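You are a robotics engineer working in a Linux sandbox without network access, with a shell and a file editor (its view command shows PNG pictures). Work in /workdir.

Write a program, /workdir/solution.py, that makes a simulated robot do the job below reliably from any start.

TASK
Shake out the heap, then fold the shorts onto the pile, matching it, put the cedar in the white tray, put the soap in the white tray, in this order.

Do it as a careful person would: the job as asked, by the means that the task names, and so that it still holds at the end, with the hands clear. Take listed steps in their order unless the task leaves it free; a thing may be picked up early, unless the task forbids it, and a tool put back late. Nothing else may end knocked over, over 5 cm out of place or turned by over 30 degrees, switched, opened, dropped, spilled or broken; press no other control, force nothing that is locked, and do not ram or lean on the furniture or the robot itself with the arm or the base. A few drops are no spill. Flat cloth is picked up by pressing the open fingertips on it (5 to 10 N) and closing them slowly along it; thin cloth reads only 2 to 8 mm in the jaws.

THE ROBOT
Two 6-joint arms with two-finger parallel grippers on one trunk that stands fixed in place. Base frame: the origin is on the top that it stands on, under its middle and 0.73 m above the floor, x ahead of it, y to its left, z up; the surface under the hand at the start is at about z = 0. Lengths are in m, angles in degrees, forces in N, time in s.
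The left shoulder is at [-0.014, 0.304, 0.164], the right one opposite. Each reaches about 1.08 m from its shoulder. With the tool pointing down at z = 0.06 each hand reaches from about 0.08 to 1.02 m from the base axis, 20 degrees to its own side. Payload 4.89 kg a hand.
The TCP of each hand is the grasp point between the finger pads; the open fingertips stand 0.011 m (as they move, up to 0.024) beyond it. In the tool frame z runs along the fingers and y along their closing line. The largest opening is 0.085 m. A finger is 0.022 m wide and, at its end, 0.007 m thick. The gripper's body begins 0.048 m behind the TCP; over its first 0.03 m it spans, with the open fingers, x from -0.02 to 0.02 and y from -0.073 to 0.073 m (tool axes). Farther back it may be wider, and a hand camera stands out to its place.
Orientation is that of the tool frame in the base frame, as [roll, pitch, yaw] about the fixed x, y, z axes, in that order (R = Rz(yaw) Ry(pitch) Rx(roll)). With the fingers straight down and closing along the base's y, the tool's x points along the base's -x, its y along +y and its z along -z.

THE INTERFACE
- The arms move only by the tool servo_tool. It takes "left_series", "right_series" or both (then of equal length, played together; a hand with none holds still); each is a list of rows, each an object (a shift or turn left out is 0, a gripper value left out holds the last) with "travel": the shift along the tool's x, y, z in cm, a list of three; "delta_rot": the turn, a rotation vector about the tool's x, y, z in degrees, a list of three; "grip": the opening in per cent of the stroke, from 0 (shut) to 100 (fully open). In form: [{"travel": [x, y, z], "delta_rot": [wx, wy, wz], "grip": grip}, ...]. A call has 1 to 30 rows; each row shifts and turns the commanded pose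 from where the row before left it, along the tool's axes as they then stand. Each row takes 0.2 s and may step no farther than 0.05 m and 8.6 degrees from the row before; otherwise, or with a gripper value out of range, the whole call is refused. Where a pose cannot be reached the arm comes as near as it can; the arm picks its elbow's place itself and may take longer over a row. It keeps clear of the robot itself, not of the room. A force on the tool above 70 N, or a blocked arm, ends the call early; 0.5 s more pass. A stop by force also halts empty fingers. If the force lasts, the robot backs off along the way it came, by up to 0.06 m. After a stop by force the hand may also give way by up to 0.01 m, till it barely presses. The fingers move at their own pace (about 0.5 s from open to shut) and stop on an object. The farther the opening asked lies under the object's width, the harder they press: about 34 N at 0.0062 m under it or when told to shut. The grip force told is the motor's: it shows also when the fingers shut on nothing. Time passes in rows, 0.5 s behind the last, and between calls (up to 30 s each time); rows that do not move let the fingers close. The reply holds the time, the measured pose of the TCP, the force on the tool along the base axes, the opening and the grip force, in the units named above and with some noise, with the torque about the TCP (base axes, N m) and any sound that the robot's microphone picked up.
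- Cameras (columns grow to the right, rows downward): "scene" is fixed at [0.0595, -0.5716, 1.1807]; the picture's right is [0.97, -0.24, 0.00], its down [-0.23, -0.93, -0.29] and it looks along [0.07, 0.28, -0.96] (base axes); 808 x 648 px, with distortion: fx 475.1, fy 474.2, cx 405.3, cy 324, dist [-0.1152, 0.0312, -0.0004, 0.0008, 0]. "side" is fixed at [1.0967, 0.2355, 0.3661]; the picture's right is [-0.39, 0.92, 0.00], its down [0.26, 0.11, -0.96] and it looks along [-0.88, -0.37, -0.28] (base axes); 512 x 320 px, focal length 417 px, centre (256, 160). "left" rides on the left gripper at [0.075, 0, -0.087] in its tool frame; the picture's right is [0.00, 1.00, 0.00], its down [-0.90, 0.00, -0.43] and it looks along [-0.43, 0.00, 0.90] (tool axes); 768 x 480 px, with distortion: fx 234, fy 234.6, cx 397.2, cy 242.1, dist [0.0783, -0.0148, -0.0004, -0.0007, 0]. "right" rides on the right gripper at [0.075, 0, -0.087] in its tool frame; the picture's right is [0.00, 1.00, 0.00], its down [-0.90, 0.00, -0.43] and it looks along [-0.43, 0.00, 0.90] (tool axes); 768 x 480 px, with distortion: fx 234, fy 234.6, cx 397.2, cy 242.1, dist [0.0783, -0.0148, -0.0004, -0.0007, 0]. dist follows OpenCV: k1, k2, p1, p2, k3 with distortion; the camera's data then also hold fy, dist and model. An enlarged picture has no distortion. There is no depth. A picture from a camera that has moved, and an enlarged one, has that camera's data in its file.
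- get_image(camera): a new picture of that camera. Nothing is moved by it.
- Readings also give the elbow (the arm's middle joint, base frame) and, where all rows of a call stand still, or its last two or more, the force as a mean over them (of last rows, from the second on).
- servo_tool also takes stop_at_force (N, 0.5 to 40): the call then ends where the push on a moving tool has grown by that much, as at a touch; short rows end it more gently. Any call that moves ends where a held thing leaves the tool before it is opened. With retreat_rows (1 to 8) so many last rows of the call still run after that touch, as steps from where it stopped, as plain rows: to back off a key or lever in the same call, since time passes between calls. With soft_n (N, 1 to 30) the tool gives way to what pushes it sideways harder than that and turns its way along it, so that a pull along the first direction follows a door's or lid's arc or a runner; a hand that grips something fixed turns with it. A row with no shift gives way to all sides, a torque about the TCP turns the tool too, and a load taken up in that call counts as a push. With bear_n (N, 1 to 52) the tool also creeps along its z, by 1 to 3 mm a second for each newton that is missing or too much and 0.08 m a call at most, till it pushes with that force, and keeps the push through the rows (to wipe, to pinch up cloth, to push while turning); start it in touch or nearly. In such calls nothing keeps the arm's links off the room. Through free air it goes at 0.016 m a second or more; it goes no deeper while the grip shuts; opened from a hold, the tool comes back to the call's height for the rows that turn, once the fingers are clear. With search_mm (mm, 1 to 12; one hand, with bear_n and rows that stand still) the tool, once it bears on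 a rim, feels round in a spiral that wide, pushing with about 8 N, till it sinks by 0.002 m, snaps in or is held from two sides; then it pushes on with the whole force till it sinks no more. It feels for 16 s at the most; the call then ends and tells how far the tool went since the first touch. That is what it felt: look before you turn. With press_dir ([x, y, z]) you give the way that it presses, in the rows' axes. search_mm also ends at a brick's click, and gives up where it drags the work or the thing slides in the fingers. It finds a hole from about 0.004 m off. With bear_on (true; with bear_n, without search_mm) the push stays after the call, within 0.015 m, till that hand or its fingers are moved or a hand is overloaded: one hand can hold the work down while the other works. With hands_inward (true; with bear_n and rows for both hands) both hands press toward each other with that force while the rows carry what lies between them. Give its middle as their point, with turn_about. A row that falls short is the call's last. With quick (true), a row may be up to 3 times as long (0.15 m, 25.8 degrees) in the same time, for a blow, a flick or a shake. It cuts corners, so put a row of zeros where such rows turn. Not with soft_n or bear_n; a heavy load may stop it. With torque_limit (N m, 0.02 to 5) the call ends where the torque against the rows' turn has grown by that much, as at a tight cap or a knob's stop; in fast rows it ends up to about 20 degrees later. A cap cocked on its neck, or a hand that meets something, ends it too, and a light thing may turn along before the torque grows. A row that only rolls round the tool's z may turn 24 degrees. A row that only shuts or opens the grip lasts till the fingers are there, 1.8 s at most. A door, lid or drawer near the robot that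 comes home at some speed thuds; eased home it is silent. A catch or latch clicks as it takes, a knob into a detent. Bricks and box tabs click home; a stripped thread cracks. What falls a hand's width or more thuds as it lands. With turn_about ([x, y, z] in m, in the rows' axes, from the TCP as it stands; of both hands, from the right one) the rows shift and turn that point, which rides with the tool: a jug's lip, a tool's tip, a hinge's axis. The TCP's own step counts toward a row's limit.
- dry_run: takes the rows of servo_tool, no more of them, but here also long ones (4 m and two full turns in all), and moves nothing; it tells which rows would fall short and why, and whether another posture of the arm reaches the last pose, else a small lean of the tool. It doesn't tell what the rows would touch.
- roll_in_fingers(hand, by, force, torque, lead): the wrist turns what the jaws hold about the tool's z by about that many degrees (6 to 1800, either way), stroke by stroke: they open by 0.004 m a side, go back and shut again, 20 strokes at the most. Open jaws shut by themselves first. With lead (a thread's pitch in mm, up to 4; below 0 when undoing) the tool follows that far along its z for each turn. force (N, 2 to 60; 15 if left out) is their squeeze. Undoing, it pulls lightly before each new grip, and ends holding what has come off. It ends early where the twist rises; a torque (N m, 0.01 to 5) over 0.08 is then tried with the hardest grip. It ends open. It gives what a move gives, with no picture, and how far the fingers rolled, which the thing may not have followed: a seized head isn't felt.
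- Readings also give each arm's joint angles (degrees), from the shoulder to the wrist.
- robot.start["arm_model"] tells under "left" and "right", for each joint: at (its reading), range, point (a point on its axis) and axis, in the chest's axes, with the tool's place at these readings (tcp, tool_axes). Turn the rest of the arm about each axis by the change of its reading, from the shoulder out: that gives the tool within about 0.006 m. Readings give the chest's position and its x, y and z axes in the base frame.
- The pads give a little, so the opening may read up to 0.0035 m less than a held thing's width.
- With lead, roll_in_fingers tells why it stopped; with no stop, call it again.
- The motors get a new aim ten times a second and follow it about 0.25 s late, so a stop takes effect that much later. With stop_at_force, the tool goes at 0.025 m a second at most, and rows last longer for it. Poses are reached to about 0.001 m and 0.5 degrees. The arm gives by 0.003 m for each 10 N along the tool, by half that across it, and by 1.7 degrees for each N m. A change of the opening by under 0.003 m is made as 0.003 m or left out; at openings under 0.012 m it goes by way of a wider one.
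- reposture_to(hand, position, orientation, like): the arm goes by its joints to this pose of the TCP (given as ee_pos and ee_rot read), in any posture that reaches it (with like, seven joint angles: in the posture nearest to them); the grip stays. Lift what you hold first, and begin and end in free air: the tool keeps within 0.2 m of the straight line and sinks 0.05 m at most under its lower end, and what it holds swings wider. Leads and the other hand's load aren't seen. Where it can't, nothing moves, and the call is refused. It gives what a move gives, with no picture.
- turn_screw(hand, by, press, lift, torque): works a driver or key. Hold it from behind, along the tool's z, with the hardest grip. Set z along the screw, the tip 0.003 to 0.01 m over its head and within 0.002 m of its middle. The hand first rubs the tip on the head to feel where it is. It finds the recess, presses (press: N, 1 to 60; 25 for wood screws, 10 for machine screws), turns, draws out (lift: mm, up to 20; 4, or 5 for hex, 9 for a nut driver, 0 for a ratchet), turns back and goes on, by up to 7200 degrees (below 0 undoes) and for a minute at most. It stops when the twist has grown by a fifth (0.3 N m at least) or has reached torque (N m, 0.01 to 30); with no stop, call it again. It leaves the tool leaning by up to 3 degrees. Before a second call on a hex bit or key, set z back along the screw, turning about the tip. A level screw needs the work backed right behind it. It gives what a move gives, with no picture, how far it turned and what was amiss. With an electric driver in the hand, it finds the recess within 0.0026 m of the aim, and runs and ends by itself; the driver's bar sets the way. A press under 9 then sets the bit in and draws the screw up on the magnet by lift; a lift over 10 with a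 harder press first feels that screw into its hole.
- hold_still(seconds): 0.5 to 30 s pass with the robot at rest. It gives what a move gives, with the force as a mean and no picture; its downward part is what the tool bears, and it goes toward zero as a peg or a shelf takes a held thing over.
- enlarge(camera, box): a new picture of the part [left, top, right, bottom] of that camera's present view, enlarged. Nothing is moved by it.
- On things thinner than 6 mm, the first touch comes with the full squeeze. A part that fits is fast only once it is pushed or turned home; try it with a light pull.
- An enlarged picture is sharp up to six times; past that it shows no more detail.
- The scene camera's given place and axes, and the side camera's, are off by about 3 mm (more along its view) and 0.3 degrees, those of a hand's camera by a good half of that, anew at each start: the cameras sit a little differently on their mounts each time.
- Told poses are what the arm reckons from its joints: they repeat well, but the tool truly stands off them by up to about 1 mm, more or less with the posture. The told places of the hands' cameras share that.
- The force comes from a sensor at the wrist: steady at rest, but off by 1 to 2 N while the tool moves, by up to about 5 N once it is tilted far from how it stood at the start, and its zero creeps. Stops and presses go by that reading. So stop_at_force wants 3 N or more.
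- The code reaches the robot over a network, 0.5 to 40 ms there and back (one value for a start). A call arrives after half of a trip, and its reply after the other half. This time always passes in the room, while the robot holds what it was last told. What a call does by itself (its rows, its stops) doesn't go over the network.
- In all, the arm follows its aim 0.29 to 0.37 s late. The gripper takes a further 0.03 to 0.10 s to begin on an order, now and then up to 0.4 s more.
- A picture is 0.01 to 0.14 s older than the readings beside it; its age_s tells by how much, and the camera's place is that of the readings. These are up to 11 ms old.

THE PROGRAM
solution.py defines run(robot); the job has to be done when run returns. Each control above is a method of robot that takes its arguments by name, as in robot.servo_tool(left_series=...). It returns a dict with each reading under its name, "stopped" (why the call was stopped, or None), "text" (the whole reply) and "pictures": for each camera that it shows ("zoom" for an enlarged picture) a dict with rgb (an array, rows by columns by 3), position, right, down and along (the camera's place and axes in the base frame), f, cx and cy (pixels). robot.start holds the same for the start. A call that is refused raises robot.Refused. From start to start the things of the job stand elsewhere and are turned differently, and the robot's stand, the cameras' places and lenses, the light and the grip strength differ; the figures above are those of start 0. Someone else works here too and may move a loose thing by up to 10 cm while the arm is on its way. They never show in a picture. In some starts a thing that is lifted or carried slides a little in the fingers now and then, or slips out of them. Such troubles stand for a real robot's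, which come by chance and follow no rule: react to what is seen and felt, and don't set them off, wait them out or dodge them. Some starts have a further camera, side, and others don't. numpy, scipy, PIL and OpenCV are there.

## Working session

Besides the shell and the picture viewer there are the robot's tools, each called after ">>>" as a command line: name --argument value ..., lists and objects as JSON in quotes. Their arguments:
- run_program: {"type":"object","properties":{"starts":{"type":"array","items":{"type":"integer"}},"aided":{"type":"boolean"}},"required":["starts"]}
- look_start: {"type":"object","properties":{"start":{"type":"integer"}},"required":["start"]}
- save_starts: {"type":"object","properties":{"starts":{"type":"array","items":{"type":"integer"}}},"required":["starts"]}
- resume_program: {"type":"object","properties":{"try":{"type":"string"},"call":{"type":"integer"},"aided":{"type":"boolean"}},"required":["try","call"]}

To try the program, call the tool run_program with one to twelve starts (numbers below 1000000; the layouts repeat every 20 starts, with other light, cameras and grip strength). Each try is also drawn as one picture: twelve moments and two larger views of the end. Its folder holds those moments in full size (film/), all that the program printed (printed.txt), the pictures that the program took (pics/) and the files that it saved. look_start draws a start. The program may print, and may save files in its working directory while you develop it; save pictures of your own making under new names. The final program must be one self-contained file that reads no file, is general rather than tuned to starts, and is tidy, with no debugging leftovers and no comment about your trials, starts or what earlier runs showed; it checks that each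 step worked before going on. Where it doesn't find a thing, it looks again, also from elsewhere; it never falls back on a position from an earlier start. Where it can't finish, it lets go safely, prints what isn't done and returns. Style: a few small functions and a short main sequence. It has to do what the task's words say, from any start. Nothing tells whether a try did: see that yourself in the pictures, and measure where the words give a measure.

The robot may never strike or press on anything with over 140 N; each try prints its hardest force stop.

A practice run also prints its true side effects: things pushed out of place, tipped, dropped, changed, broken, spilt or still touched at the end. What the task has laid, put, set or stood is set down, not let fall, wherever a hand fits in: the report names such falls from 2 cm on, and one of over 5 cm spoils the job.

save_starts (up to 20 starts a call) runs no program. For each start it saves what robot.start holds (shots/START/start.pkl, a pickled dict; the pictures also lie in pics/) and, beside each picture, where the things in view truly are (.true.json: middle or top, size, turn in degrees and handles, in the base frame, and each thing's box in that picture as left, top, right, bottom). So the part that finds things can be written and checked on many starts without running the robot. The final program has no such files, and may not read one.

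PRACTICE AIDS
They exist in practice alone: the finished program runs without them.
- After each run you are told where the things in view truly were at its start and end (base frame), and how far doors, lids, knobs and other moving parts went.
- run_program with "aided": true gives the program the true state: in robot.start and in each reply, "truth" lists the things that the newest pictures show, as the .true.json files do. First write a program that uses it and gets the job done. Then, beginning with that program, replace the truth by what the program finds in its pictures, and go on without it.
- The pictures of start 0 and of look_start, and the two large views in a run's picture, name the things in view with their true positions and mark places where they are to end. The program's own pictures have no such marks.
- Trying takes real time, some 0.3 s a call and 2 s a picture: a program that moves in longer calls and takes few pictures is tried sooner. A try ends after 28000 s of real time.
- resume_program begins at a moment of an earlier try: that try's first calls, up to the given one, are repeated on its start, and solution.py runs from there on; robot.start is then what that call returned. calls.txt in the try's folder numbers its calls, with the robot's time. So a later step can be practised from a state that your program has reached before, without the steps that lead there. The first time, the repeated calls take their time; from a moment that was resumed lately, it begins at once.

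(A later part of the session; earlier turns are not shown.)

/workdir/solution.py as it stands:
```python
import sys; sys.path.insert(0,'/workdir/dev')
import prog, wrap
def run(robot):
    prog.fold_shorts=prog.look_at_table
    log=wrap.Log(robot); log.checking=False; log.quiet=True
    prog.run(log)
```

>>> run_program --starts '[100,102,108,112,113,114,115,116,117,118,119]' --aided true

```text
start 100: the program ran to its end; ended at 37 s after 30 calls; force stops 0; side effects: none; picture: runs/026_start100/film.png
truly, at the start (base frame, m): green shorts middle [0.299, -0.319, 0.033], its own corners (two of the hem, then the upper outer ends) [[0.253, -0.309, 0.001], [0.262, -0.438, 0.001], [0.367, -0.437, 0.006], [0.392, -0.289, 0.002]], the middle of its top edge [0.319, -0.395, 0.001], 18% lying open; cedar middle [0.481, -0.028, 0.02], turned 100.0 degrees; cedar dish top [0.467, 0.186, 0.012], turned 94.0 degrees; soap middle [0.476, 0.052, 0.018], turned 85.0 degrees; linen board middle [0.317, 0.082, 0.004], turned 94.0 degrees; folded orange shorts middle [0.264, 0.082, 0.032], turned 95.0 degrees; white tray middle [0.467, 0.186, 0.017], turned 94.0 degrees; folded orange shorts middle [0.283, 0.082, 0.016], turned 92.0 degrees
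truly, at the end (base frame, m): green shorts middle [0.299, -0.319, 0.033], its own corners (two of the hem, then the upper outer ends) [[0.253, -0.309, 0.001], [0.262, -0.438, 0.001], [0.367, -0.437, 0.006], [0.392, -0.289, 0.002]], the middle of its top edge [0.319, -0.395, 0.001], 18% lying open; cedar middle [0.466, 0.209, 0.024], turned 95.0 degrees; cedar dish top [0.467, 0.185, 0.012], turned 94.0 degrees; soap middle [0.468, 0.157, 0.022], turned 93.0 degrees; white tray middle [0.467, 0.185, 0.017], turned 94.0 degrees; linen board middle [0.317, 0.082, 0.004], turned 94.0 degrees; folded orange shorts middle [0.264, 0.082, 0.032], turned 95.0 degrees; folded orange shorts middle [0.283, 0.082, 0.016], turned 92.0 degrees

start 102: the program ran to its end; ended at 54 s after 41 calls; force stops 0; side effects: none; picture: runs/026_start102/film.png
truly, at the start (base frame, m): green shorts middle [0.311, -0.361, 0.033], its own corners (two of the hem, then the upper outer ends) [[0.357, -0.371, 0.001], [0.348, -0.242, 0.001], [0.243, -0.243, 0.006], [0.218, -0.391, 0.002]], the middle of its top edge [0.291, -0.285, 0.001], 18% lying open; cedar middle [0.488, 0.013, 0.02], turned 101.0 degrees; cedar dish top [0.468, 0.227, 0.012], turned 95.0 degrees; soap middle [0.48, 0.093, 0.018], turned 86.0 degrees; white tray middle [0.468, 0.227, 0.017], turned 95.0 degrees; linen board middle [0.32, 0.118, 0.004], turned 95.0 degrees; folded orange shorts middle [0.268, 0.117, 0.032], turned 97.0 degrees; folded orange shorts middle [0.286, 0.117, 0.016], turned 94.0 degrees
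truly, at the end (base frame, m): green shorts middle [0.311, -0.361, 0.033], its own corners (two of the hem, then the upper outer ends) [[0.357, -0.371, 0.001], [0.348, -0.242, 0.001], [0.243, -0.243, 0.006], [0.218, -0.391, 0.002]], the middle of its top edge [0.291, -0.285, 0.001], 18% lying open; cedar middle [0.468, 0.252, 0.024], turned 95.0 degrees; cedar dish top [0.468, 0.227, 0.012], turned 95.0 degrees; soap middle [0.473, 0.202, 0.022], turned 95.0 degrees; white tray middle [0.468, 0.227, 0.017], turned 95.0 degrees; linen board middle [0.32, 0.118, 0.004], turned 95.0 degrees; folded orange shorts middle [0.268, 0.117, 0.032], turned 97.0 degrees; folded orange shorts middle [0.286, 0.117, 0.016], turned 94.0 degrees
25 stopped in row 5 (left hand): the held thing left the tool; the commanded pose is now the measured one
Trying again (stopped in row 5 (left hand): the held thing left the tool; the commanded pose is now the measured one).

start 108: the program ran to its end; ended at 40 s after 32 calls; force stops 0; side effects: none; picture: runs/026_start108/film.png
truly, at the start (base frame, m): green shorts middle [0.299, -0.319, 0.033], its own corners (two of the hem, then the upper outer ends) [[0.253, -0.309, 0.001], [0.262, -0.438, 0.001], [0.367, -0.437, 0.006], [0.392, -0.289, 0.002]], the middle of its top edge [0.319, -0.395, 0.001], 18% lying open; cedar middle [0.467, -0.05, 0.02], turned 93.0 degrees; cedar dish top [0.479, 0.164, 0.012], turned 87.0 degrees; soap middle [0.471, 0.03, 0.018], turned 78.0 degrees; linen board middle [0.317, 0.078, 0.004], turned 87.0 degrees; white tray middle [0.479, 0.164, 0.017], turned 87.0 degrees; folded orange shorts middle [0.265, 0.085, 0.032], turned 88.0 degrees; folded orange shorts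 middle [0.285, 0.084, 0.016], turned 85.0 degrees
truly, at the end (base frame, m): green shorts middle [0.299, -0.319, 0.033], its own corners (two of the hem, then the upper outer ends) [[0.253, -0.309, 0.001], [0.262, -0.438, 0.001], [0.367, -0.437, 0.006], [0.392, -0.289, 0.002]], the middle of its top edge [0.319, -0.395, 0.001], 18% lying open; cedar middle [0.484, 0.189, 0.024], turned 86.0 degrees; cedar dish top [0.479, 0.162, 0.012], turned 87.0 degrees; soap middle [0.475, 0.137, 0.022], turned 87.0 degrees; white tray middle [0.479, 0.162, 0.017], turned 87.0 degrees; linen board middle [0.317, 0.078, 0.004], turned 87.0 degrees; folded orange shorts middle [0.265, 0.085, 0.032], turned 88.0 degrees; folded orange shorts middle [0.285, 0.084, 0.016], turned 85.0 degrees

start 112: the program ran to its end; ended at 46 s after 34 calls; force stops 0; side effects: none; picture: runs/026_start112/film.png
truly, at the start (base frame, m): green shorts middle [0.299, -0.269, 0.033], its own corners (two of the hem, then the upper outer ends) [[0.253, -0.259, 0.001], [0.262, -0.388, 0.001], [0.367, -0.387, 0.006], [0.392, -0.239, 0.002]], the middle of its top edge [0.319, -0.345, 0.001], 18% lying open; cedar middle [0.498, 0.062, 0.02], turned 103.0 degrees; cedar dish top [0.471, 0.276, 0.012], turned 97.0 degrees; soap middle [0.488, 0.142, 0.018], turned 88.0 degrees; folded orange shorts middle [0.275, 0.159, 0.032], turned 98.0 degrees; linen board middle [0.327, 0.162, 0.004], turned 97.0 degrees; folded orange shorts middle [0.293, 0.159, 0.016], turned 96.0 degrees; white tray middle [0.471, 0.276, 0.017], turned 97.0 degrees
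truly, at the end (base frame, m): green shorts middle [0.299, -0.269, 0.033], its own corners (two of the hem, then the upper outer ends) [[0.253, -0.259, 0.001], [0.262, -0.388, 0.001], [0.367, -0.387, 0.006], [0.392, -0.239, 0.002]], the middle of its top edge [0.319, -0.345, 0.001], 18% lying open; cedar middle [0.471, 0.301, 0.024], turned 98.0 degrees; cedar dish top [0.472, 0.273, 0.012], turned 97.0 degrees; soap middle [0.472, 0.247, 0.022], turned 98.0 degrees; white tray middle [0.472, 0.273, 0.017], turned 97.0 degrees; linen board middle [0.327, 0.162, 0.004], turned 97.0 degrees; folded orange shorts middle [0.275, 0.159, 0.032], turned 98.0 degrees; folded orange shorts middle [0.293, 0.159, 0.016], turned 96.0 degrees

start 113: the program ran to its end; ended at 49 s after 38 calls; force stops 0; side effects: none; picture: runs/026_start113/film.png
truly, at the start (base frame, m): green shorts middle [0.299, -0.269, 0.033], its own corners (two of the hem, then the upper outer ends) [[0.253, -0.259, 0.001], [0.262, -0.388, 0.001], [0.367, -0.387, 0.006], [0.392, -0.239, 0.002]], the middle of its top edge [0.319, -0.345, 0.001], 18% lying open; cedar middle [0.466, 0.002, 0.02], turned 93.0 degrees; cedar dish top [0.477, 0.217, 0.012], turned 87.0 degrees; soap middle [0.47, 0.082, 0.018], turned 78.0 degrees; folded orange shorts middle [0.264, 0.137, 0.032], turned 88.0 degrees; folded orange shorts middle [0.284, 0.136, 0.016], turned 86.0 degrees; linen board middle [0.316, 0.13, 0.004], turned 87.0 degrees; white tray middle [0.477, 0.217, 0.017], turned 87.0 degrees
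truly, at the end (base frame, m): green shorts middle [0.299, -0.269, 0.033], its own corners (two of the hem, then the upper outer ends) [[0.253, -0.259, 0.001], [0.262, -0.388, 0.001], [0.367, -0.387, 0.006], [0.392, -0.239, 0.002]], the middle of its top edge [0.319, -0.345, 0.001], 18% lying open; cedar middle [0.481, 0.243, 0.024], turned 88.0 degrees; cedar dish top [0.478, 0.217, 0.012], turned 87.0 degrees; soap middle [0.475, 0.192, 0.022], turned 87.0 degrees; white tray middle [0.478, 0.217, 0.017], turned 87.0 degrees; linen board middle [0.316, 0.13, 0.004], turned 87.0 degrees; folded orange shorts middle [0.264, 0.137, 0.032], turned 88.0 degrees; folded orange shorts middle [0.284, 0.136, 0.016], turned 86.0 degrees
Trying again (the fingers did not get round the soap).

start 114: the program ran to its end; ended at 39 s after 30 calls; force stops 0; side effects: none; picture: runs/026_start114/film.png
truly, at the start (base frame, m): green shorts middle [0.299, -0.269, 0.033], its own corners (two of the hem, then the upper outer ends) [[0.253, -0.259, 0.001], [0.262, -0.388, 0.001], [0.367, -0.387, 0.006], [0.392, -0.239, 0.002]], the middle of its top edge [0.319, -0.345, 0.001], 18% lying open; cedar middle [0.464, -0.006, 0.02], turned 90.0 degrees; cedar dish top [0.486, 0.208, 0.012], turned 84.0 degrees; soap middle [0.472, 0.074, 0.018], turned 75.0 degrees; white tray middle [0.486, 0.208, 0.017], turned 84.0 degrees; linen board middle [0.32, 0.129, 0.004], turned 84.0 degrees
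truly, at the end (base frame, m): green shorts middle [0.299, -0.269, 0.033], its own corners (two of the hem, then the upper outer ends) [[0.253, -0.259, 0.001], [0.262, -0.388, 0.001], [0.367, -0.387, 0.006], [0.392, -0.239, 0.002]], the middle of its top edge [0.319, -0.345, 0.001], 18% lying open; cedar middle [0.49, 0.235, 0.024], turned 85.0 degrees; cedar dish top [0.486, 0.208, 0.012], turned 84.0 degrees; soap middle [0.482, 0.185, 0.022], turned 84.0 degrees; white tray middle [0.486, 0.208, 0.017], turned 84.0 degrees; linen board middle [0.32, 0.129, 0.004], turned 84.0 degrees; folded orange shorts middle [0.269, 0.138, 0.032], turned 86.0 degrees; folded orange shorts middle [0.288, 0.133, 0.016], turned 83.0 degrees

start 115: the program ran to its end; ended at 39 s after 30 calls; force stops 0; side effects: none; picture: runs/026_start115/film.png
truly, at the start (base frame, m): green shorts middle [0.311, -0.311, 0.033], its own corners (two of the hem, then the upper outer ends) [[0.357, -0.321, 0.001], [0.348, -0.192, 0.001], [0.243, -0.193, 0.006], [0.218, -0.341, 0.002]], the middle of its top edge [0.291, -0.235, 0.001], 18% lying open; cedar middle [0.483, 0.063, 0.02], turned 102.0 degrees; cedar dish top [0.462, 0.277, 0.012], turned 96.0 degrees; soap middle [0.475, 0.142, 0.018], turned 87.0 degrees; folded orange shorts middle [0.263, 0.165, 0.032], turned 97.0 degrees; folded orange shorts middle [0.281, 0.165, 0.016], turned 94.0 degrees; linen board middle [0.315, 0.167, 0.004], turned 96.0 degrees
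truly, at the end (base frame, m): green shorts middle [0.311, -0.311, 0.033], its own corners (two of the hem, then the upper outer ends) [[0.357, -0.321, 0.001], [0.348, -0.192, 0.001], [0.243, -0.193, 0.006], [0.218, -0.341, 0.002]], the middle of its top edge [0.291, -0.235, 0.001], 18% lying open; cedar middle [0.46, 0.303, 0.024], turned 97.0 degrees; cedar dish top [0.463, 0.277, 0.012], turned 96.0 degrees; soap middle [0.464, 0.252, 0.022], turned 95.0 degrees; white tray middle [0.463, 0.277, 0.017], turned 96.0 degrees; linen board middle [0.315, 0.167, 0.004], turned 96.0 degrees; folded orange shorts middle [0.263, 0.165, 0.032], turned 97.0 degrees; folded orange shorts middle [0.281, 0.165, 0.016], turned 94.0 degrees

start 116: the program ran to its end; ended at 41 s after 30 calls; force stops 0; side effects: none; picture: runs/026_start116/film.png
truly, at the start (base frame, m): green shorts middle [0.299, -0.269, 0.033], its own corners (two of the hem, then the upper outer ends) [[0.253, -0.259, 0.001], [0.262, -0.388, 0.001], [0.367, -0.387, 0.006], [0.392, -0.239, 0.002]], the middle of its top edge [0.319, -0.345, 0.001], 18% lying open; cedar middle [0.462, -0.012, 0.02], turned 91.0 degrees; cedar dish top [0.481, 0.202, 0.012], turned 85.0 degrees; soap middle [0.469, 0.068, 0.018], turned 76.0 degrees; white tray middle [0.481, 0.202, 0.017], turned 85.0 degrees; linen board middle [0.316, 0.122, 0.004], turned 85.0 degrees; folded orange shorts middle [0.264, 0.13, 0.032], turned 86.0 degrees; folded orange shorts middle [0.285, 0.126, 0.016], turned 84.0 degrees
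truly, at the end (base frame, m): green shorts middle [0.299, -0.269, 0.033], its own corners (two of the hem, then the upper outer ends) [[0.253, -0.259, 0.001], [0.262, -0.388, 0.001], [0.367, -0.387, 0.006], [0.392, -0.239, 0.002]], the middle of its top edge [0.319, -0.345, 0.001], 18% lying open; cedar middle [0.483, 0.227, 0.024], turned 87.0 degrees; cedar dish top [0.481, 0.2, 0.012], turned 85.0 degrees; soap middle [0.48, 0.174, 0.022], turned 85.0 degrees; white tray middle [0.481, 0.2, 0.017], turned 85.0 degrees; linen board middle [0.316, 0.122, 0.004], turned 85.0 degrees; folded orange shorts middle [0.264, 0.13, 0.032], turned 86.0 degrees; folded orange shorts middle [0.285, 0.126, 0.016], turned 83.0 degrees

start 117: the program ran to its end; ended at 37 s after 30 calls; force stops 0; side effects: none; picture: runs/026_start117/film.png
truly, at the start (base frame, m): green shorts middle [0.299, -0.269, 0.033], its own corners (two of the hem, then the upper outer ends) [[0.253, -0.259, 0.001], [0.262, -0.388, 0.001], [0.367, -0.387, 0.006], [0.392, -0.239, 0.002]], the middle of its top edge [0.319, -0.345, 0.001], 18% lying open; cedar middle [0.457, -0.007, 0.02], turned 87.0 degrees; cedar dish top [0.49, 0.205, 0.012], turned 81.0 degrees; soap middle [0.47, 0.072, 0.018], turned 72.0 degrees; folded orange shorts middle [0.27, 0.147, 0.032], turned 82.0 degrees; folded orange shorts middle [0.287, 0.138, 0.016], turned 80.0 degrees; linen board middle [0.321, 0.135, 0.004], turned 81.0 degrees; white tray middle [0.49, 0.205, 0.017], turned 81.0 degrees
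truly, at the end (base frame, m): green shorts middle [0.299, -0.269, 0.033], its own corners (two of the hem, then the upper outer ends) [[0.253, -0.259, 0.001], [0.262, -0.388, 0.001], [0.367, -0.387, 0.006], [0.392, -0.239, 0.002]], the middle of its top edge [0.319, -0.345, 0.001], 18% lying open; cedar middle [0.495, 0.232, 0.024], turned 82.0 degrees; cedar dish top [0.491, 0.206, 0.012], turned 81.0 degrees; soap middle [0.485, 0.183, 0.022], turned 81.0 degrees; white tray middle [0.491, 0.206, 0.017], turned 81.0 degrees; linen board middle [0.321, 0.135, 0.004], turned 81.0 degrees; folded orange shorts middle [0.27, 0.147, 0.032], turned 82.0 degrees; folded orange shorts middle [0.287, 0.138, 0.016], turned 80.0 degrees

start 118: the program ran to its end; ended at 39 s after 30 calls; force stops 0; side effects: none; picture: runs/026_start118/film.png
truly, at the start (base frame, m): green shorts middle [0.311, -0.311, 0.033], its own corners (two of the hem, then the upper outer ends) [[0.357, -0.321, 0.001], [0.348, -0.192, 0.001], [0.243, -0.193, 0.006], [0.218, -0.341, 0.002]], the middle of its top edge [0.291, -0.235, 0.001], 18% lying open; cedar middle [0.463, 0.009, 0.02], turned 88.0 degrees; cedar dish top [0.493, 0.222, 0.012], turned 82.0 degrees; soap middle [0.474, 0.088, 0.018], turned 73.0 degrees; folded orange shorts middle [0.273, 0.161, 0.032], turned 83.0 degrees; folded orange shorts middle [0.291, 0.153, 0.016], turned 81.0 degrees; linen board middle [0.324, 0.15, 0.004], turned 82.0 degrees; white tray middle [0.493, 0.222, 0.017], turned 82.0 degrees
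truly, at the end (base frame, m): green shorts middle [0.311, -0.311, 0.033], its own corners (two of the hem, then the upper outer ends) [[0.357, -0.321, 0.001], [0.348, -0.192, 0.001], [0.243, -0.193, 0.006], [0.218, -0.341, 0.002]], the middle of its top edge [0.291, -0.235, 0.001], 18% lying open; cedar middle [0.498, 0.246, 0.024], turned 82.0 degrees; cedar dish top [0.493, 0.221, 0.012], turned 82.0 degrees; soap middle [0.491, 0.196, 0.022], turned 82.0 degrees; white tray middle [0.493, 0.221, 0.017], turned 82.0 degrees; linen board middle [0.324, 0.15, 0.004], turned 82.0 degrees; folded orange shorts middle [0.273, 0.161, 0.032], turned 83.0 degrees; folded orange shorts middle [0.291, 0.153, 0.016], turned 81.0 degrees

start 119: the program ran to its end; ended at 43 s after 34 calls; force stops 0; side effects: none; picture: runs/026_start119/film.png
truly, at the start (base frame, m): green shorts middle [0.299, -0.319, 0.033], its own corners (two of the hem, then the upper outer ends) [[0.253, -0.309, 0.001], [0.262, -0.438, 0.001], [0.367, -0.437, 0.006], [0.392, -0.289, 0.002]], the middle of its top edge [0.319, -0.395, 0.001], 18% lying open; cedar middle [0.489, 0.047, 0.02], turned 104.0 degrees; cedar dish top [0.459, 0.26, 0.012], turned 98.0 degrees; soap middle [0.478, 0.126, 0.018], turned 89.0 degrees; white tray middle [0.459, 0.26, 0.017], turned 98.0 degrees; linen board middle [0.317, 0.144, 0.004], turned 98.0 degrees; folded orange shorts middle [0.265, 0.14, 0.032], turned 99.0 degrees; folded orange shorts middle [0.282, 0.139, 0.016], turned 97.0 degrees
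truly, at the end (base frame, m): green shorts middle [0.299, -0.319, 0.033], its own corners (two of the hem, then the upper outer ends) [[0.253, -0.309, 0.001], [0.262, -0.438, 0.001], [0.367, -0.437, 0.006], [0.392, -0.289, 0.002]], the middle of its top edge [0.319, -0.395, 0.001], 18% lying open; cedar middle [0.455, 0.287, 0.024], turned 99.0 degrees; cedar dish top [0.459, 0.26, 0.012], turned 98.0 degrees; soap middle [0.46, 0.237, 0.022], turned 99.0 degrees; white tray middle [0.459, 0.26, 0.017], turned 98.0 degrees; linen board middle [0.317, 0.144, 0.004], turned 98.0 degrees; folded orange shorts middle [0.265, 0.14, 0.032], turned 99.0 degrees; folded orange shorts middle [0.282, 0.139, 0.016], turned 97.0 degrees
```

```bash
cd /workdir && cp dev/prog.py solution.py && wc -l solution.py && cat solution.py | head -500
```

```text
565 solution.py
"""Shake out the shorts, fold them onto the pile, then put the cedar and the soap in the tray."""
from contextlib import suppress
from itertools import product

import cv2
import numpy as np
from scipy.spatial.transform import Rotation

HANDS = ("left", "right")
DOWN = Rotation.from_euler("xyz", [180, 0, 180], degrees=True)
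RIGHT_BASE = np.array([0.06, -0.42])
LANE = -0.40  # y of the middle of the free table, where both hands can work
REST = {"left": (0.45, 0.22, 0.30, -45, 0, 0), "right": (0.58, LANE, 0.33, 0, -30, 0)}
ASIDE = {"left": (0.45, 0.30, 0.30, -45, 0, 0), "right": (0.45, -0.70, 0.30, -60, -25, 0)}
HEM_SPAN = 0.56  # how far apart the hands hold two opposite corners
PINCH_Z = 0.026  # TCP height at which half-open fingertips are just over flat cloth

# Half of the flat shorts: x from the waist toward the hems, y out from the centre seam.
HALF = np.array([(0, 0), (0, 0.187), (0.04, 0.187), (0.13, 0.229), (0.22, 0.255), (0.45, 0.303),
                 (0.465, 0.045), (0.31, 0.017), (0.288, 0)])
FLAT = np.r_[HALF, HALF[::-1] * [1, -1]]
# A folded pair about its middle: x from the waistband toward the cross fold, y to the left.
FOLDED = np.array([(-0.133, -0.156), (0.133, -0.156), (0.136, 0.117), (-0.061, 0.130), (-0.061, 0.054),
                   (-0.091, 0.036), (-0.133, 0.036)])
FOLDED_EDGES = np.array([(-0.133, -0.157), (0.138, 0.149)])  # with the hems' outer corners


class Trouble(Exception):
    """A step did not work."""


# ---------------------------------------------------------------- moving
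# A pose is (x, y, z, yaw, tilt, roll). With all angles 0 the fingers point down and close
# along y; tilt swings their tips toward the heading yaw, roll swings them to its left.

def rotation(pose):
    return Rotation.from_euler("ZYX", [pose[3], -pose[4], pose[5]], degrees=True) * DOWN


def unit(degrees):
    return np.array([np.cos(np.radians(degrees)), np.sin(np.radians(degrees))])


def heading(vector):
    return np.degrees(np.arctan2(vector[1], vector[0]))


def turned(points, degrees):
    return np.asarray(points) @ [unit(degrees), unit(degrees + 90)]


def raised(pose, by):
    return np.add(pose, [0, 0, by, 0, 0, 0])


class Arms:
    def __init__(self, robot):
        self.robot, self.now = robot, robot.start

    def pose(self, hand):
        turn = Rotation.from_euler("xyz", self.now[hand + "_ee_rot"], degrees=True) * DOWN.inv()
        return np.r_[self.now[hand + "_ee_pos"], turn.as_euler("ZYX", degrees=True) * [1, -1, 1]]

    def width(self, hand):
        return self.now[hand + "_width"]

    def holds_cloth(self, hand):
        return 0.0012 < self.width(hand) < 0.03

    def picture(self, hand):
        return self.robot.get_image(camera=hand)["pictures"][hand]

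    def play(self, rows, **options):
        try:
            self.now = self.robot.servo_tool(**{hand + "_series": r for hand, r in rows.items()}, **options)
        except self.robot.Refused as refusal:
            raise Trouble(refusal)
        if self.now["stopped"] and "stop_at_force" not in options:
            raise Trouble(self.now["stopped"])

    def move(self, step=0.045, grip=None, **ways):
        """Take each named hand through its list of poses, the hands keeping in step."""
        ways = {hand: np.array([self.pose(hand), *way], float) for hand, way in ways.items()}
        rows = {hand: [] for hand in ways}
        for legs in zip(*[zip(way, way[1:]) for way in ways.values()]):
            changes = [abs(b - a) for a, b in legs]
            count = 1 + int(max(max(np.linalg.norm(c[:3]) / step, np.hypot(c[3] + c[5], c[4]) / 8) for c in changes))
            for hand, (a, b) in zip(ways, legs):
                poses = np.linspace(a, b, count + 1)
                rows[hand] += [{"travel": list(100 * rotation(p).inv().apply((q - p)[:3])),
                                "delta_rot": list((rotation(p).inv() * rotation(q)).as_rotvec(degrees=True))}
                               for p, q in zip(poses, poses[1:])]
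        for hand in ways if grip is not None else ():
            rows[hand][0]["grip"] = grip
        for first in range(0, max(map(len, rows.values())), 30):
            self.play({hand: r[first:first + 30] for hand, r in rows.items()})
        for hand, way in ways.items():
            if np.linalg.norm((self.pose(hand) - way[-1])[:3]) > 0.02:
                raise Trouble(f"the {hand} hand did not get there")

    def carry(self, step=0.04, **ways):
        self.move(step, **ways)
        self.check_hold(ways)

    def check_hold(self, hands):
        for hand in hands:
            if self.width(hand) < 0.0012:
                raise Trouble(f"the {hand} hand holds nothing")

    def touch_down(self, hand, depth):
        """Lower a hand that points down until it meets something; gives the height it got to."""
        self.play({hand: [{"travel": [0, 0, 10 * depth]}] * 10}, stop_at_force=4)
        return self.pose(hand)[2]

    def grip(self, hands, opening):
        self.play({hand: [{"grip": opening}] for hand in hands})

    def pinch(self, hands, opening=65):
        """Press the open fingertips on the cloth and close them along it."""
        rows = [{"grip": opening * part} for part in (1, 1, 1, 2 / 3, 1 / 3, 0)]
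        self.play({hand: rows for hand in hands}, bear_n=7)
        self.check_hold(hands)

    def shake(self, hands, stroke, times):
        along = {hand: 100 * rotation(self.pose(hand)).inv().apply([0, 0, stroke]) for hand in hands}
        self.play({hand: [{"travel": list(along[hand] * s)} for s in (1, 0, -1, 0) * times]
                   for hand in hands}, quick=True)
        self.check_hold(hands)

    def let_go(self, hands, opening=45):
        self.grip(hands, opening)
        self.move(**{hand: [raised(self.pose(hand), 0.07)] for hand in hands})


# ---------------------------------------------------------------- seeing
# A map is a picture redrawn as the level plane at some height: rows run along x, columns along y.

CELL = 0.001
ORIGIN = np.array([0.0, -0.86])
GRID = (ORIGIN + CELL * np.moveaxis(np.mgrid[:660, :1360], 0, -1)).astype(np.float32)


def cells(points):
    return np.int32(np.round((points - ORIGIN) / CELL))


def as_map(picture, z, blur=1.4):
    rays = np.dstack([GRID, np.full(GRID.shape[:2], z)]) - picture["position"]
    depth = np.maximum(rays @ picture["along"], 1e-6)
    x, y = rays @ picture["right"] / depth, rays @ picture["down"] / depth
    k1, k2, p1, p2, k3 = picture["dist"]
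    r2 = x * x + y * y
    gain = 1 + r2 * (k1 + r2 * (k2 + r2 * k3))
    u = picture["f"] * (x * gain + 2 * p1 * x * y + p2 * (r2 + 2 * x * x)) + picture["cx"]
    v = picture["fy"] * (y * gain + p1 * (r2 + 2 * y * y) + 2 * p2 * x * y) + picture["cy"]
    image = cv2.remap(np.float32(picture["rgb"]), np.float32(np.where(r2 < 4, u, -9)), np.float32(v), cv2.INTER_LINEAR)
    return cv2.GaussianBlur(image, (0, 0), blur)


def disc(radius):
    return cv2.getStructuringElement(cv2.MORPH_ELLIPSE, (2 * round(radius / CELL) + 1,) * 2)


def cloth_mask(picture, z=0.006):
    """The largest green patch of the map, with the pale sheen along its rims."""
    r, g, b = cv2.split(as_map(picture, z))
    green = cv2.morphologyEx(np.uint8((g - r > 0.04 * g + 2) & (g - b > 0.025 * g + 2)), cv2.MORPH_OPEN, disc(0.004))
    pale = (g - r > -0.04 * g) & (g - b > -0.02 * g) & (g > 60)
    mask = cv2.morphologyEx(green | cv2.dilate(green, disc(0.012)) & pale, cv2.MORPH_CLOSE, disc(0.004))
    outline = max(cv2.findContours(mask, cv2.RETR_EXTERNAL, cv2.CHAIN_APPROX_NONE)[0], key=cv2.contourArea, default=None)
    if outline is None or cv2.contourArea(outline) * CELL ** 2 < 0.002:
        raise Trouble("the shorts are not in view")
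    return cv2.drawContours(np.zeros_like(mask), [outline], 0, 1, cv2.FILLED)


def look_at_table(arms):
    arms.move(grip=100, **{hand: [REST[hand]] for hand in HANDS})
    return arms.picture("right")


def look_at_pile(arms, y=0.13):
    arms.move(left=[(0.36, y, 0.34, 0, -12, 0)], grip=100)
    return arms.picture("left")


def find_shorts(arms):
    with suppress(Trouble):
        picture = look_at_table(arms)
        return picture, cloth_mask(picture)
    picture = look_at_pile(arms)
    return picture, cloth_mask(picture)


def table_edge(picture):
    """The x of the table's front edge: the sharpest darkening across the free table."""
    band = abs(GRID[0, :, 1] - LANE) < 0.28
    profile = np.median(as_map(picture, 0)[:, band, 1], axis=1)
    drop = np.where(abs(GRID[4:, 0, 0] - 0.56) < 0.06, profile[:-4] - profile[4:], 0)
    return GRID[drop.argmax() + 2, 0, 0]


def tip_of(cloth, direction):
    """A spot just inside the cloth's farthest point in that direction, and that point."""
    points = GRID[cv2.morphologyEx(cloth, cv2.MORPH_OPEN, disc(0.004)) > 0]
    tip = points[np.argmax(points @ unit(direction))]
    return points[np.linalg.norm(points - tip, axis=1) < 0.035].mean(0), tip


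def waist_corners(cloth, edge):
    """Where to pinch the two waist corners, if the waistband lies straight along the far side."""
    left, right = tip_of(cloth, 40)[1], tip_of(cloth, -40)[1]
    length, yaw = np.linalg.norm(left - right), heading(left - right) - 90
    beyond = ((GRID[cloth > 0] - right) @ unit(yaw)).max()
    filled = cloth[tuple(cells(np.linspace(right, left, 30)[2:-2] - 0.025 * unit(yaw)).T)].all()
    if 0.32 < length < 0.41 and abs(yaw) < 25 and beyond < 0.025 and filled and 0.40 < left[0] < edge + 0.02:
        return left - turned((0.022, 0.014), yaw), right - turned((0.022, -0.014), yaw)


def hem_corners(cloth, edge):
    """Where to pinch the two outer hem corners, if the shorts were drawn out along their diagonal.

    One leg then points away from the robot on the side of the waist corner that was held.
    """
    far, left, right = (tip_of(cloth, direction)[0] for direction in (0, 125, -125))
    if 0.45 < far[0] < edge - 0.01 and abs(far[1] - LANE) > 0.1 and max(left[0], right[0]) < 0.18:
        return (far, right) if far[1] > LANE else (left, far)


def misfit(cloth, outline, edge=np.inf):
    """The thickness of the largest piece by which the cloth on the table differs from an outline."""
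    model = cv2.fillPoly(np.zeros_like(cloth), [cells(outline)[:, ::-1].copy()], 1)
    return 2 * CELL * cv2.distanceTransform((cloth ^ model) & (GRID[..., 0] < edge - 0.02), cv2.DIST_L2, 3).max()


def lies_as(shape, cloth, edge, near, yaw):
    """The waist end and the heading of the centre seam, if the shorts lie FLAT or as a HALF about there."""
    stations, share, expected = np.arange(0.06, 0.25, 0.02), 0.5 if shape is FLAT else 0, yaw
    for _ in range(3):
        u, v = turned(GRID[cloth > 0], -yaw).T
        start = np.percentile(u, 0.5)
        slices = [v[abs(u - start - station) < CELL] for station in stations]
        if min(map(len, slices)) == 0:
            return None
        slope, offset = np.polyfit(stations, [s.min() + share * np.ptp(s) for s in slices], 1)
        waist, yaw = turned((start, offset), yaw), yaw + heading((1, slope))
    if (np.linalg.norm(waist - near) < 0.06 and abs(yaw - expected) < 15
            and misfit(cloth, waist + turned(shape, yaw), edge) < 0.045):
        return waist, yaw


def pile_pose(picture):
    """The middle and heading of the top of the pile: where its outline best follows the picture's edges."""
    slopes = np.gradient(as_map(picture, 0.034), axis=(0, 1))
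    corner, rows, columns = np.array([0.19, -0.03]), 160, 310
    fits = []
    for yaw in range(-20, 21):
        score, outline = np.zeros((rows, columns), np.float32), corner + turned(FOLDED, yaw)
        for a, b in zip(outline, np.roll(outline, 1, axis=0)):
            nx, ny = np.float32(unit(heading(b - a) + 90))
            sharpness = np.sqrt(cv2.transform(abs(nx * slopes[0] + ny * slopes[1]), np.ones((1, 3))))
            for row, column in cells(np.linspace(a, b, 2 + int(np.linalg.norm(b - a) / 0.008))):
                score += sharpness[row:row + rows, column:column + columns]
        fits.append((score.max() / np.median(score), yaw, np.unravel_index(score.argmax(), score.shape)))
    contrast, yaw, cell = max(fits)
    if contrast > 1.8:
        return corner + CELL * np.array(cell), yaw


THINGS = {  # its width and length; the heights of its foot and top; two tones in which it stands out
    "cedar": ((0.030, 0.036), (0.012, 0.032),
              lambda r, g, b: [255 * (r - g) / np.maximum(r - b, 90), 2 * (r - g) + 20]),
    "soap": ((0.034, 0.044), (0.012, 0.028),
             lambda r, g, b: [2 * (b - g) + 170, np.minimum(b, 255 + 4 * (b - g))]),
    "tray": ((0.068, 0.120), (0.016, 0.026),
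             lambda r, g, b: np.minimum(b - r, [2 * (b - g), -3 * abs(b - g)]) + 200),
}


def footprint(picture, name, near=(0.47, 0.12), within=0.33):
    """The middle of a thing and the heading of its sides nearest to x, or None if it is not in view.

    Maps at its foot and its top overlap in its footprint, which keeps its size over many thresholds.
    """
    size, heights, tones_of = THINGS[name]
    tones = np.min([tones_of(*cv2.split(as_map(picture, z))) for z in heights], axis=0)
    fits = []
    for tone, level in product(tones, range(60, 255, 2)):
        mask = cv2.morphologyEx(np.uint8(tone > level), cv2.MORPH_OPEN, disc(0.001))
        for outline in cv2.findContours(mask, cv2.RETR_LIST, cv2.CHAIN_APPROX_SIMPLE)[0]:
            (column, row), sides, angle = cv2.minAreaRect(outline)
            spot = ORIGIN + CELL * np.array([row, column])
            if (-cv2.contourArea(outline, oriented=True) > 0.6 * np.prod(sides)
                    and np.allclose(np.sort(sides) * CELL, size, rtol=0.05, atol=0.008)
                    and spot[0] < 0.57 and np.linalg.norm(spot - near) < within):
                fits.append([*spot, (45 - angle) % 90 - 45])
    fits = np.reshape(fits, (-1, 3))
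    same = max((fits[np.linalg.norm(fits[:, :2] - fit[:2], axis=1) < 0.008] for fit in fits), key=len, default=[])
    if len(same) >= 7:
        return np.median(same[:, :2], axis=0), np.median(same[:, 2])


# ---------------------------------------------------------------- shaking out

def right_over(spot, z=PINCH_Z):
    """A pose of the right hand over a spot, its wrist leaning away from the arm's own base."""
    tilt = np.interp(np.linalg.norm(spot - RIGHT_BASE), [0.2, 0.45], [-35, 0])
    return (*spot, z, heading(spot - RIGHT_BASE), tilt, 0)


def pinch_at(arms, **poses):
    arms.move(grip=65, **{hand: [raised(pose, 0.07), pose] for hand, pose in poses.items()})
    arms.pinch(list(poses))


def grab_heap(arms, cloth, edge):
    """Take the middle of the heap with the right hand."""
    in_reach = (np.linalg.norm(GRID - RIGHT_BASE, axis=-1) > 0.2) & (GRID[..., 0] < edge - 0.02)
    depth = cv2.distanceTransform(cloth, cv2.DIST_L2, 3) * in_reach
    if not depth.any():
        raise Trouble("the shorts are out of reach")
    pose = right_over(GRID[np.unravel_index(depth.argmax(), depth.shape)], 0.08)
    arms.move(left=[ASIDE["left"]] * 2, right=[raised(pose, 0.07), pose], grip=100)
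    arms.grip(["right"], 0)
    if arms.width("right") < 0.002:
        arms.move(right=[pose, raised(pose, -0.015)], grip=80)
        arms.pinch(["right"], 80)


def shake_in_right_hand(arms):
    pose = arms.pose("right")
    lift = [raised(pose, 0.34), (0.33, -0.2, 0.46, 0, -10, 0)] if pose[1] > -0.1 else [raised(pose, 0.1)]
    arms.carry(right=[*lift, (0.45, -0.30, 0.42, -70, -40, 0), (0.42, -0.20, 0.68, -90, -70, 0)])
    arms.shake(["right"], 0.07, 2)


def lay_trailing(arms):
    """Put the hanging cloth down drawn out along the table, with its lowest tip to the left."""
    arms.move(0.04, left=[REST["left"]] * 3,
              right=[(0.42, -0.24, 0.62, -90, -65, 0), (0.42, -0.38, 0.38, -90, -45, 0), (0.41, -0.65, 0.07, -90, -25, 0)])
    arms.let_go(["right"])


def catch_tip(arms, edge):
    """Draw the hanging cloth out along the table; if it is at its full length, pinch its tip with the left hand."""
    arms.move(0.04, left=[REST["left"], (0.42, -0.22, 0.22, -80, 15, 0)],
              right=[(0.42, -0.50, 0.48, -90, -50, 0), (0.42, -0.87, 0.22, -90, -35, 0)])
    arms.check_hold(["right"])
    spot, tip = tip_of(cloth_mask(arms.picture("left")) & (GRID[..., 0] < edge - 0.01), 90)
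    length = np.linalg.norm(np.r_[tip, 0] - arms.pose("right")[:3])
    if length > 0.54 and np.linalg.norm(spot - RIGHT_BASE) > 0.27:
        pinch_at(arms, left=(*spot, PINCH_Z, -120, 25, 0))
        return min(length, HEM_SPAN)


def spread(arms, span, end, edge):
    """Shake what both hands hold, hang it over the table's front edge and draw it back flat to x = end."""
    def carry(step, *stations):
        arms.carry(step, left=[(x, LANE + span / 2, z, tilt / 3 - 90, tilt, 0) for x, z, tilt, _ in stations],
                   right=[(x, LANE - span / 2, z, -90, tilt, 0) for x, z, _, tilt in stations])

    carry(0.045, (0.48, 0.50, 45, 0))
    arms.shake(HANDS, 0.06, 3)
    carry(0.04, (edge + 0.07, 0.49, 50, 15), (edge + 0.06, 0.25, 30, -10), (edge + 0.03, 0.06, 15, -15))
    carry(0.03, (edge - 0.02, 0.04, 10, -15), (end, 0.035, 10, -35))
    arms.let_go(HANDS)
    arms.move(left=[(0.30, 0.0, 0.22, -70, 10, 0)], right=[(0.40, -0.66, 0.22, -60, -25, 0)])


# ---------------------------------------------------------------- folding

def halve(arms, waist, yaw, edge):
    """Lift the flat shorts by the centre seam, so that the halves hang together, and draw them onto the table."""
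    first = max(0.036, 0.192 - waist[0])
    near, far = [(*waist + along * unit(yaw), PINCH_Z, yaw, -35, 0) for along in (first, 0.272)]
    arms.move(grip=65, left=[(0.27, -0.15, 0.14, 0, -33, 0), raised(near, 0.04), near],
              right=[(0.55, -0.42, 0.14, 0, -33, 0), raised(far, 0.04) + [0.02, 0, 0, 0, 0, 0], far])
    arms.pinch(HANDS)
    arms.carry(0.035,
               left=[(0.285, -0.36, 0.095, 0, -30, 0), (0.365, -0.29, 0.18, -25, -12, 0),
                     (0.43, -0.275, 0.325, -55, 15, 0), (0.46, -0.30, 0.575, -75, 50, 0)],
               right=[(0.50, -0.405, 0.07, 0, -38, 0), (0.525, -0.43, 0.125, -25, -35, 0),
                      (0.53, -0.44, 0.22, -55, -30, 0), (0.48, -0.40, 0.38, -90, -35, 0)])
    arms.shake(HANDS, 0.05, 2)
    out = edge + 0.045
    arms.carry(0.035, left=[(out, -0.28, 0.52, -75, 57, 0), (out, -0.21, 0.11, -75, 30, 0)],
               right=[(out, -0.44, 0.372, -90, -30, 0), (out, -0.425, 0.055, -90, -30, 0)])
    arms.carry(0.028,
               left=[(edge - 0.04, -0.24, 0.05, -70, 27, 0), (edge - 0.13, -0.285, 0.045, -62, 27, 0),
                     (0.22, -0.2, 0.043, -75, 27, 0)],
               right=[(edge + 0.04, -0.445, 0.04, -75, -25, 0), (edge, -0.465, 0.035, -62, -25, 0),
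                      (0.325, -0.396, 0.035, -62, -25, 0)])
    arms.grip(HANDS, 45)
    arms.move(left=[(0.22, -0.15, 0.13, -75, 27, 0)], right=[(0.37, -0.45, 0.11, -62, -25, 0)])


def fold_onto_pile(arms, waist, yaw, pile, pile_yaw):
    """Lift the halved shorts by the line of the cross fold and lay them on the pile, legs underneath."""
    right, left = waist + turned([(0.241, 0.03), (0.253, 0.241)], yaw)
    span, line = np.linalg.norm(left - right) - 0.002, heading(left - right)
    arms.move(grip=75, left=[(0.53, -0.15, 0.15, line, -15, 0), *[(*left, z, line, -15, 0) for z in (0.08, 0.032)]],
              right=[(*right, z, line, 0, 0) for z in (0.15, 0.08, 0.032)])
    arms.pinch(HANDS, 75)

    def carry(step, *stations):
        arms.carry(step, right=[(x, y, z, line, max(0, tilt / 2), roll) for x, y, z, line, tilt, roll in stations],
                   left=[(*(x, y) + span * unit(line), z, line, tilt, roll) for x, y, z, line, tilt, roll in stations])

    def over_pile(along, z, tilt, roll):
        return *pile + turned((along, -0.139), pile_yaw), z, pile_yaw + line - yaw + 1.5, tilt, roll

    lean = np.interp(pile[1], [0.08, 0.19], [5, 30])
    carry(0.04, (0.365, -0.39, 0.2, 30, -15, 0), (0.38, -0.33, 0.32, 45, -15, 0))
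    arms.shake(HANDS, 0.06, 2)
    carry(0.04, (0.36, -0.2, 0.33, 75, 5, 10), over_pile(-0.01, 0.33, lean, 30))
    carry(0.025, over_pile(-0.115, 0.30, lean, 45))
    arms.robot.hold_still(seconds=0.6)
    carry(0.025, over_pile(-0.048, 0.212, lean, 40), over_pile(0.042, 0.142, 5, 35), over_pile(0.122, 0.078, 5, 30))
    arms.grip(HANDS, 45)
    arms.move(0.03, **{hand: [arms.pose(hand) + [0.035, 0, 0.06, 0, 0, 0]] for hand in HANDS})
    arms.move(left=[REST["left"]], right=[(0.46, -0.25, 0.25, 45, -10, 0)])


def matches_pile(arms, pile, pile_yaw, tolerance):
    """Whether the shorts on the pile have the edges, the size and the outline of those under them."""
    cloth = cloth_mask(look_at_pile(arms, pile[1]), 0.055)
    errors = np.percentile(turned(GRID[cloth > 0] - pile, -pile_yaw), [0.05, 99.95], axis=0) - FOLDED_EDGES
    edges, size = abs(errors).max(), abs(errors[1] - errors[0]).max()
    outline = misfit(cloth, pile + turned(FOLDED, pile_yaw))
    print(f"On the pile: edges off by {100 * edges:.1f} cm, size by {100 * size:.1f} cm, outline by {100 * outline:.1f} cm.")
    return max(edges, size - 0.003, outline - 0.02) < tolerance


def find_pile(arms):
    for y in (0.13, 0.05, 0.22):
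        if pose := pile_pose(look_at_pile(arms, y)):
            return pose
    raise Trouble("the pile is not in view")


def clear_hands(arms):
    """After a mishap: bring any cloth that hangs from a hand down on the free table, and take both hands aside."""
    poses = {hand: arms.pose(hand) for hand in HANDS}
    holders = [hand for hand in HANDS if arms.holds_cloth(hand) and (poses[hand][2] > 0.06 or poses[hand][0] > 0.58)][-1:]
    free = [hand for hand in HANDS if hand not in holders]
    arms.grip(free, 65)
    x, _, z = np.minimum(*poses.values())[:3]
    arms.move(**{hand: [poses[hand] + [0.06 * (x < 0.34), 0, max(0, 0.12 - z), 0, 0, 0]] for hand in HANDS})
    arms.move(**{hand: [ASIDE[hand]] for hand in free})
    for hand in holders:
        high, low = (55, 20) if hand == "left" else (-55, -25)
        arms.move(**{hand: [(0.46, np.clip(poses[hand][1], -0.5, 0), 0.6, -80, high, 0),
                            (0.40, -0.3, 0.55, -80, high, 0), (0.38, -0.42, 0.07, -80, low, 0)]})
        arms.let_go([hand])
        arms.move(**{hand: [ASIDE[hand]]})


def advance(arms, stage, edge, tolerance):
    """Look at how the shorts lie after that stage, take them one stage further and name it."""
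    picture, cloth = find_shorts(arms)
    if half := lies_as(HALF, cloth, edge, (0.19, -0.21), -62):
        pile = find_pile(arms)
        fold_onto_pile(arms, *half, *pile)
        return "folded" if matches_pile(arms, *pile, tolerance) else "heap"
    if flat := lies_as(FLAT, cloth, edge, (0.16, LANE), 0):
        halve(arms, *flat, edge)
        return "heap"
    if stage == "heap" or GRID[cloth > 0, 1].max() > -0.06:
        grab_heap(arms, cloth_mask(picture, 0.06), edge)
        shake_in_right_hand(arms)
        lay_trailing(arms)
        return "trail"
    if stage in ("diagonal", "hems") and (corners := waist_corners(cloth, edge)):
        pinch_at(arms, left=(*corners[0], PINCH_Z, -90, 10, 0), right=(*corners[1], PINCH_Z, -90, -15, 0))
        spread(arms, np.linalg.norm(corners[0] - corners[1]) - 0.003, 0.187, edge)
        return "spread"
    if stage == "diagonal" and (corners := hem_corners(cloth, edge)):
        pinch_at(arms, left=(*corners[0], PINCH_Z, -90, 10, 0), right=right_over(corners[1]))
        spread(arms, HEM_SPAN, 0.115, edge)
        return "hems"
    pinch_at(arms, right=right_over(tip_of(cloth & (GRID[..., 0] < edge - 0.02), 90 if stage == "trail" else 0)[0]))
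    shake_in_right_hand(arms)
    if span := catch_tip(arms, edge):
        spread(arms, span, 0.115, edge)
        return "diagonal"
    lay_trailing(arms)
    return "trail"


def fold_shorts(arms):
    """Go through the stages until the shorts lie neatly on the pile; a poor fold is shaken out and made again."""
    stage, edge, mishaps = "heap", table_edge(look_at_table(arms)), 0
    for tolerance in np.linspace(0.008, 0.024, 45).clip(0.015):
        try:
            stage, mishaps = advance(arms, stage, edge, tolerance), 0
        except Trouble as trouble:
            print(f"Trying again ({trouble}).")
            mishaps += 1
            if mishaps > 1:
                stage = "trail" if stage == "heap" else "heap"
            with suppress(Trouble):
```

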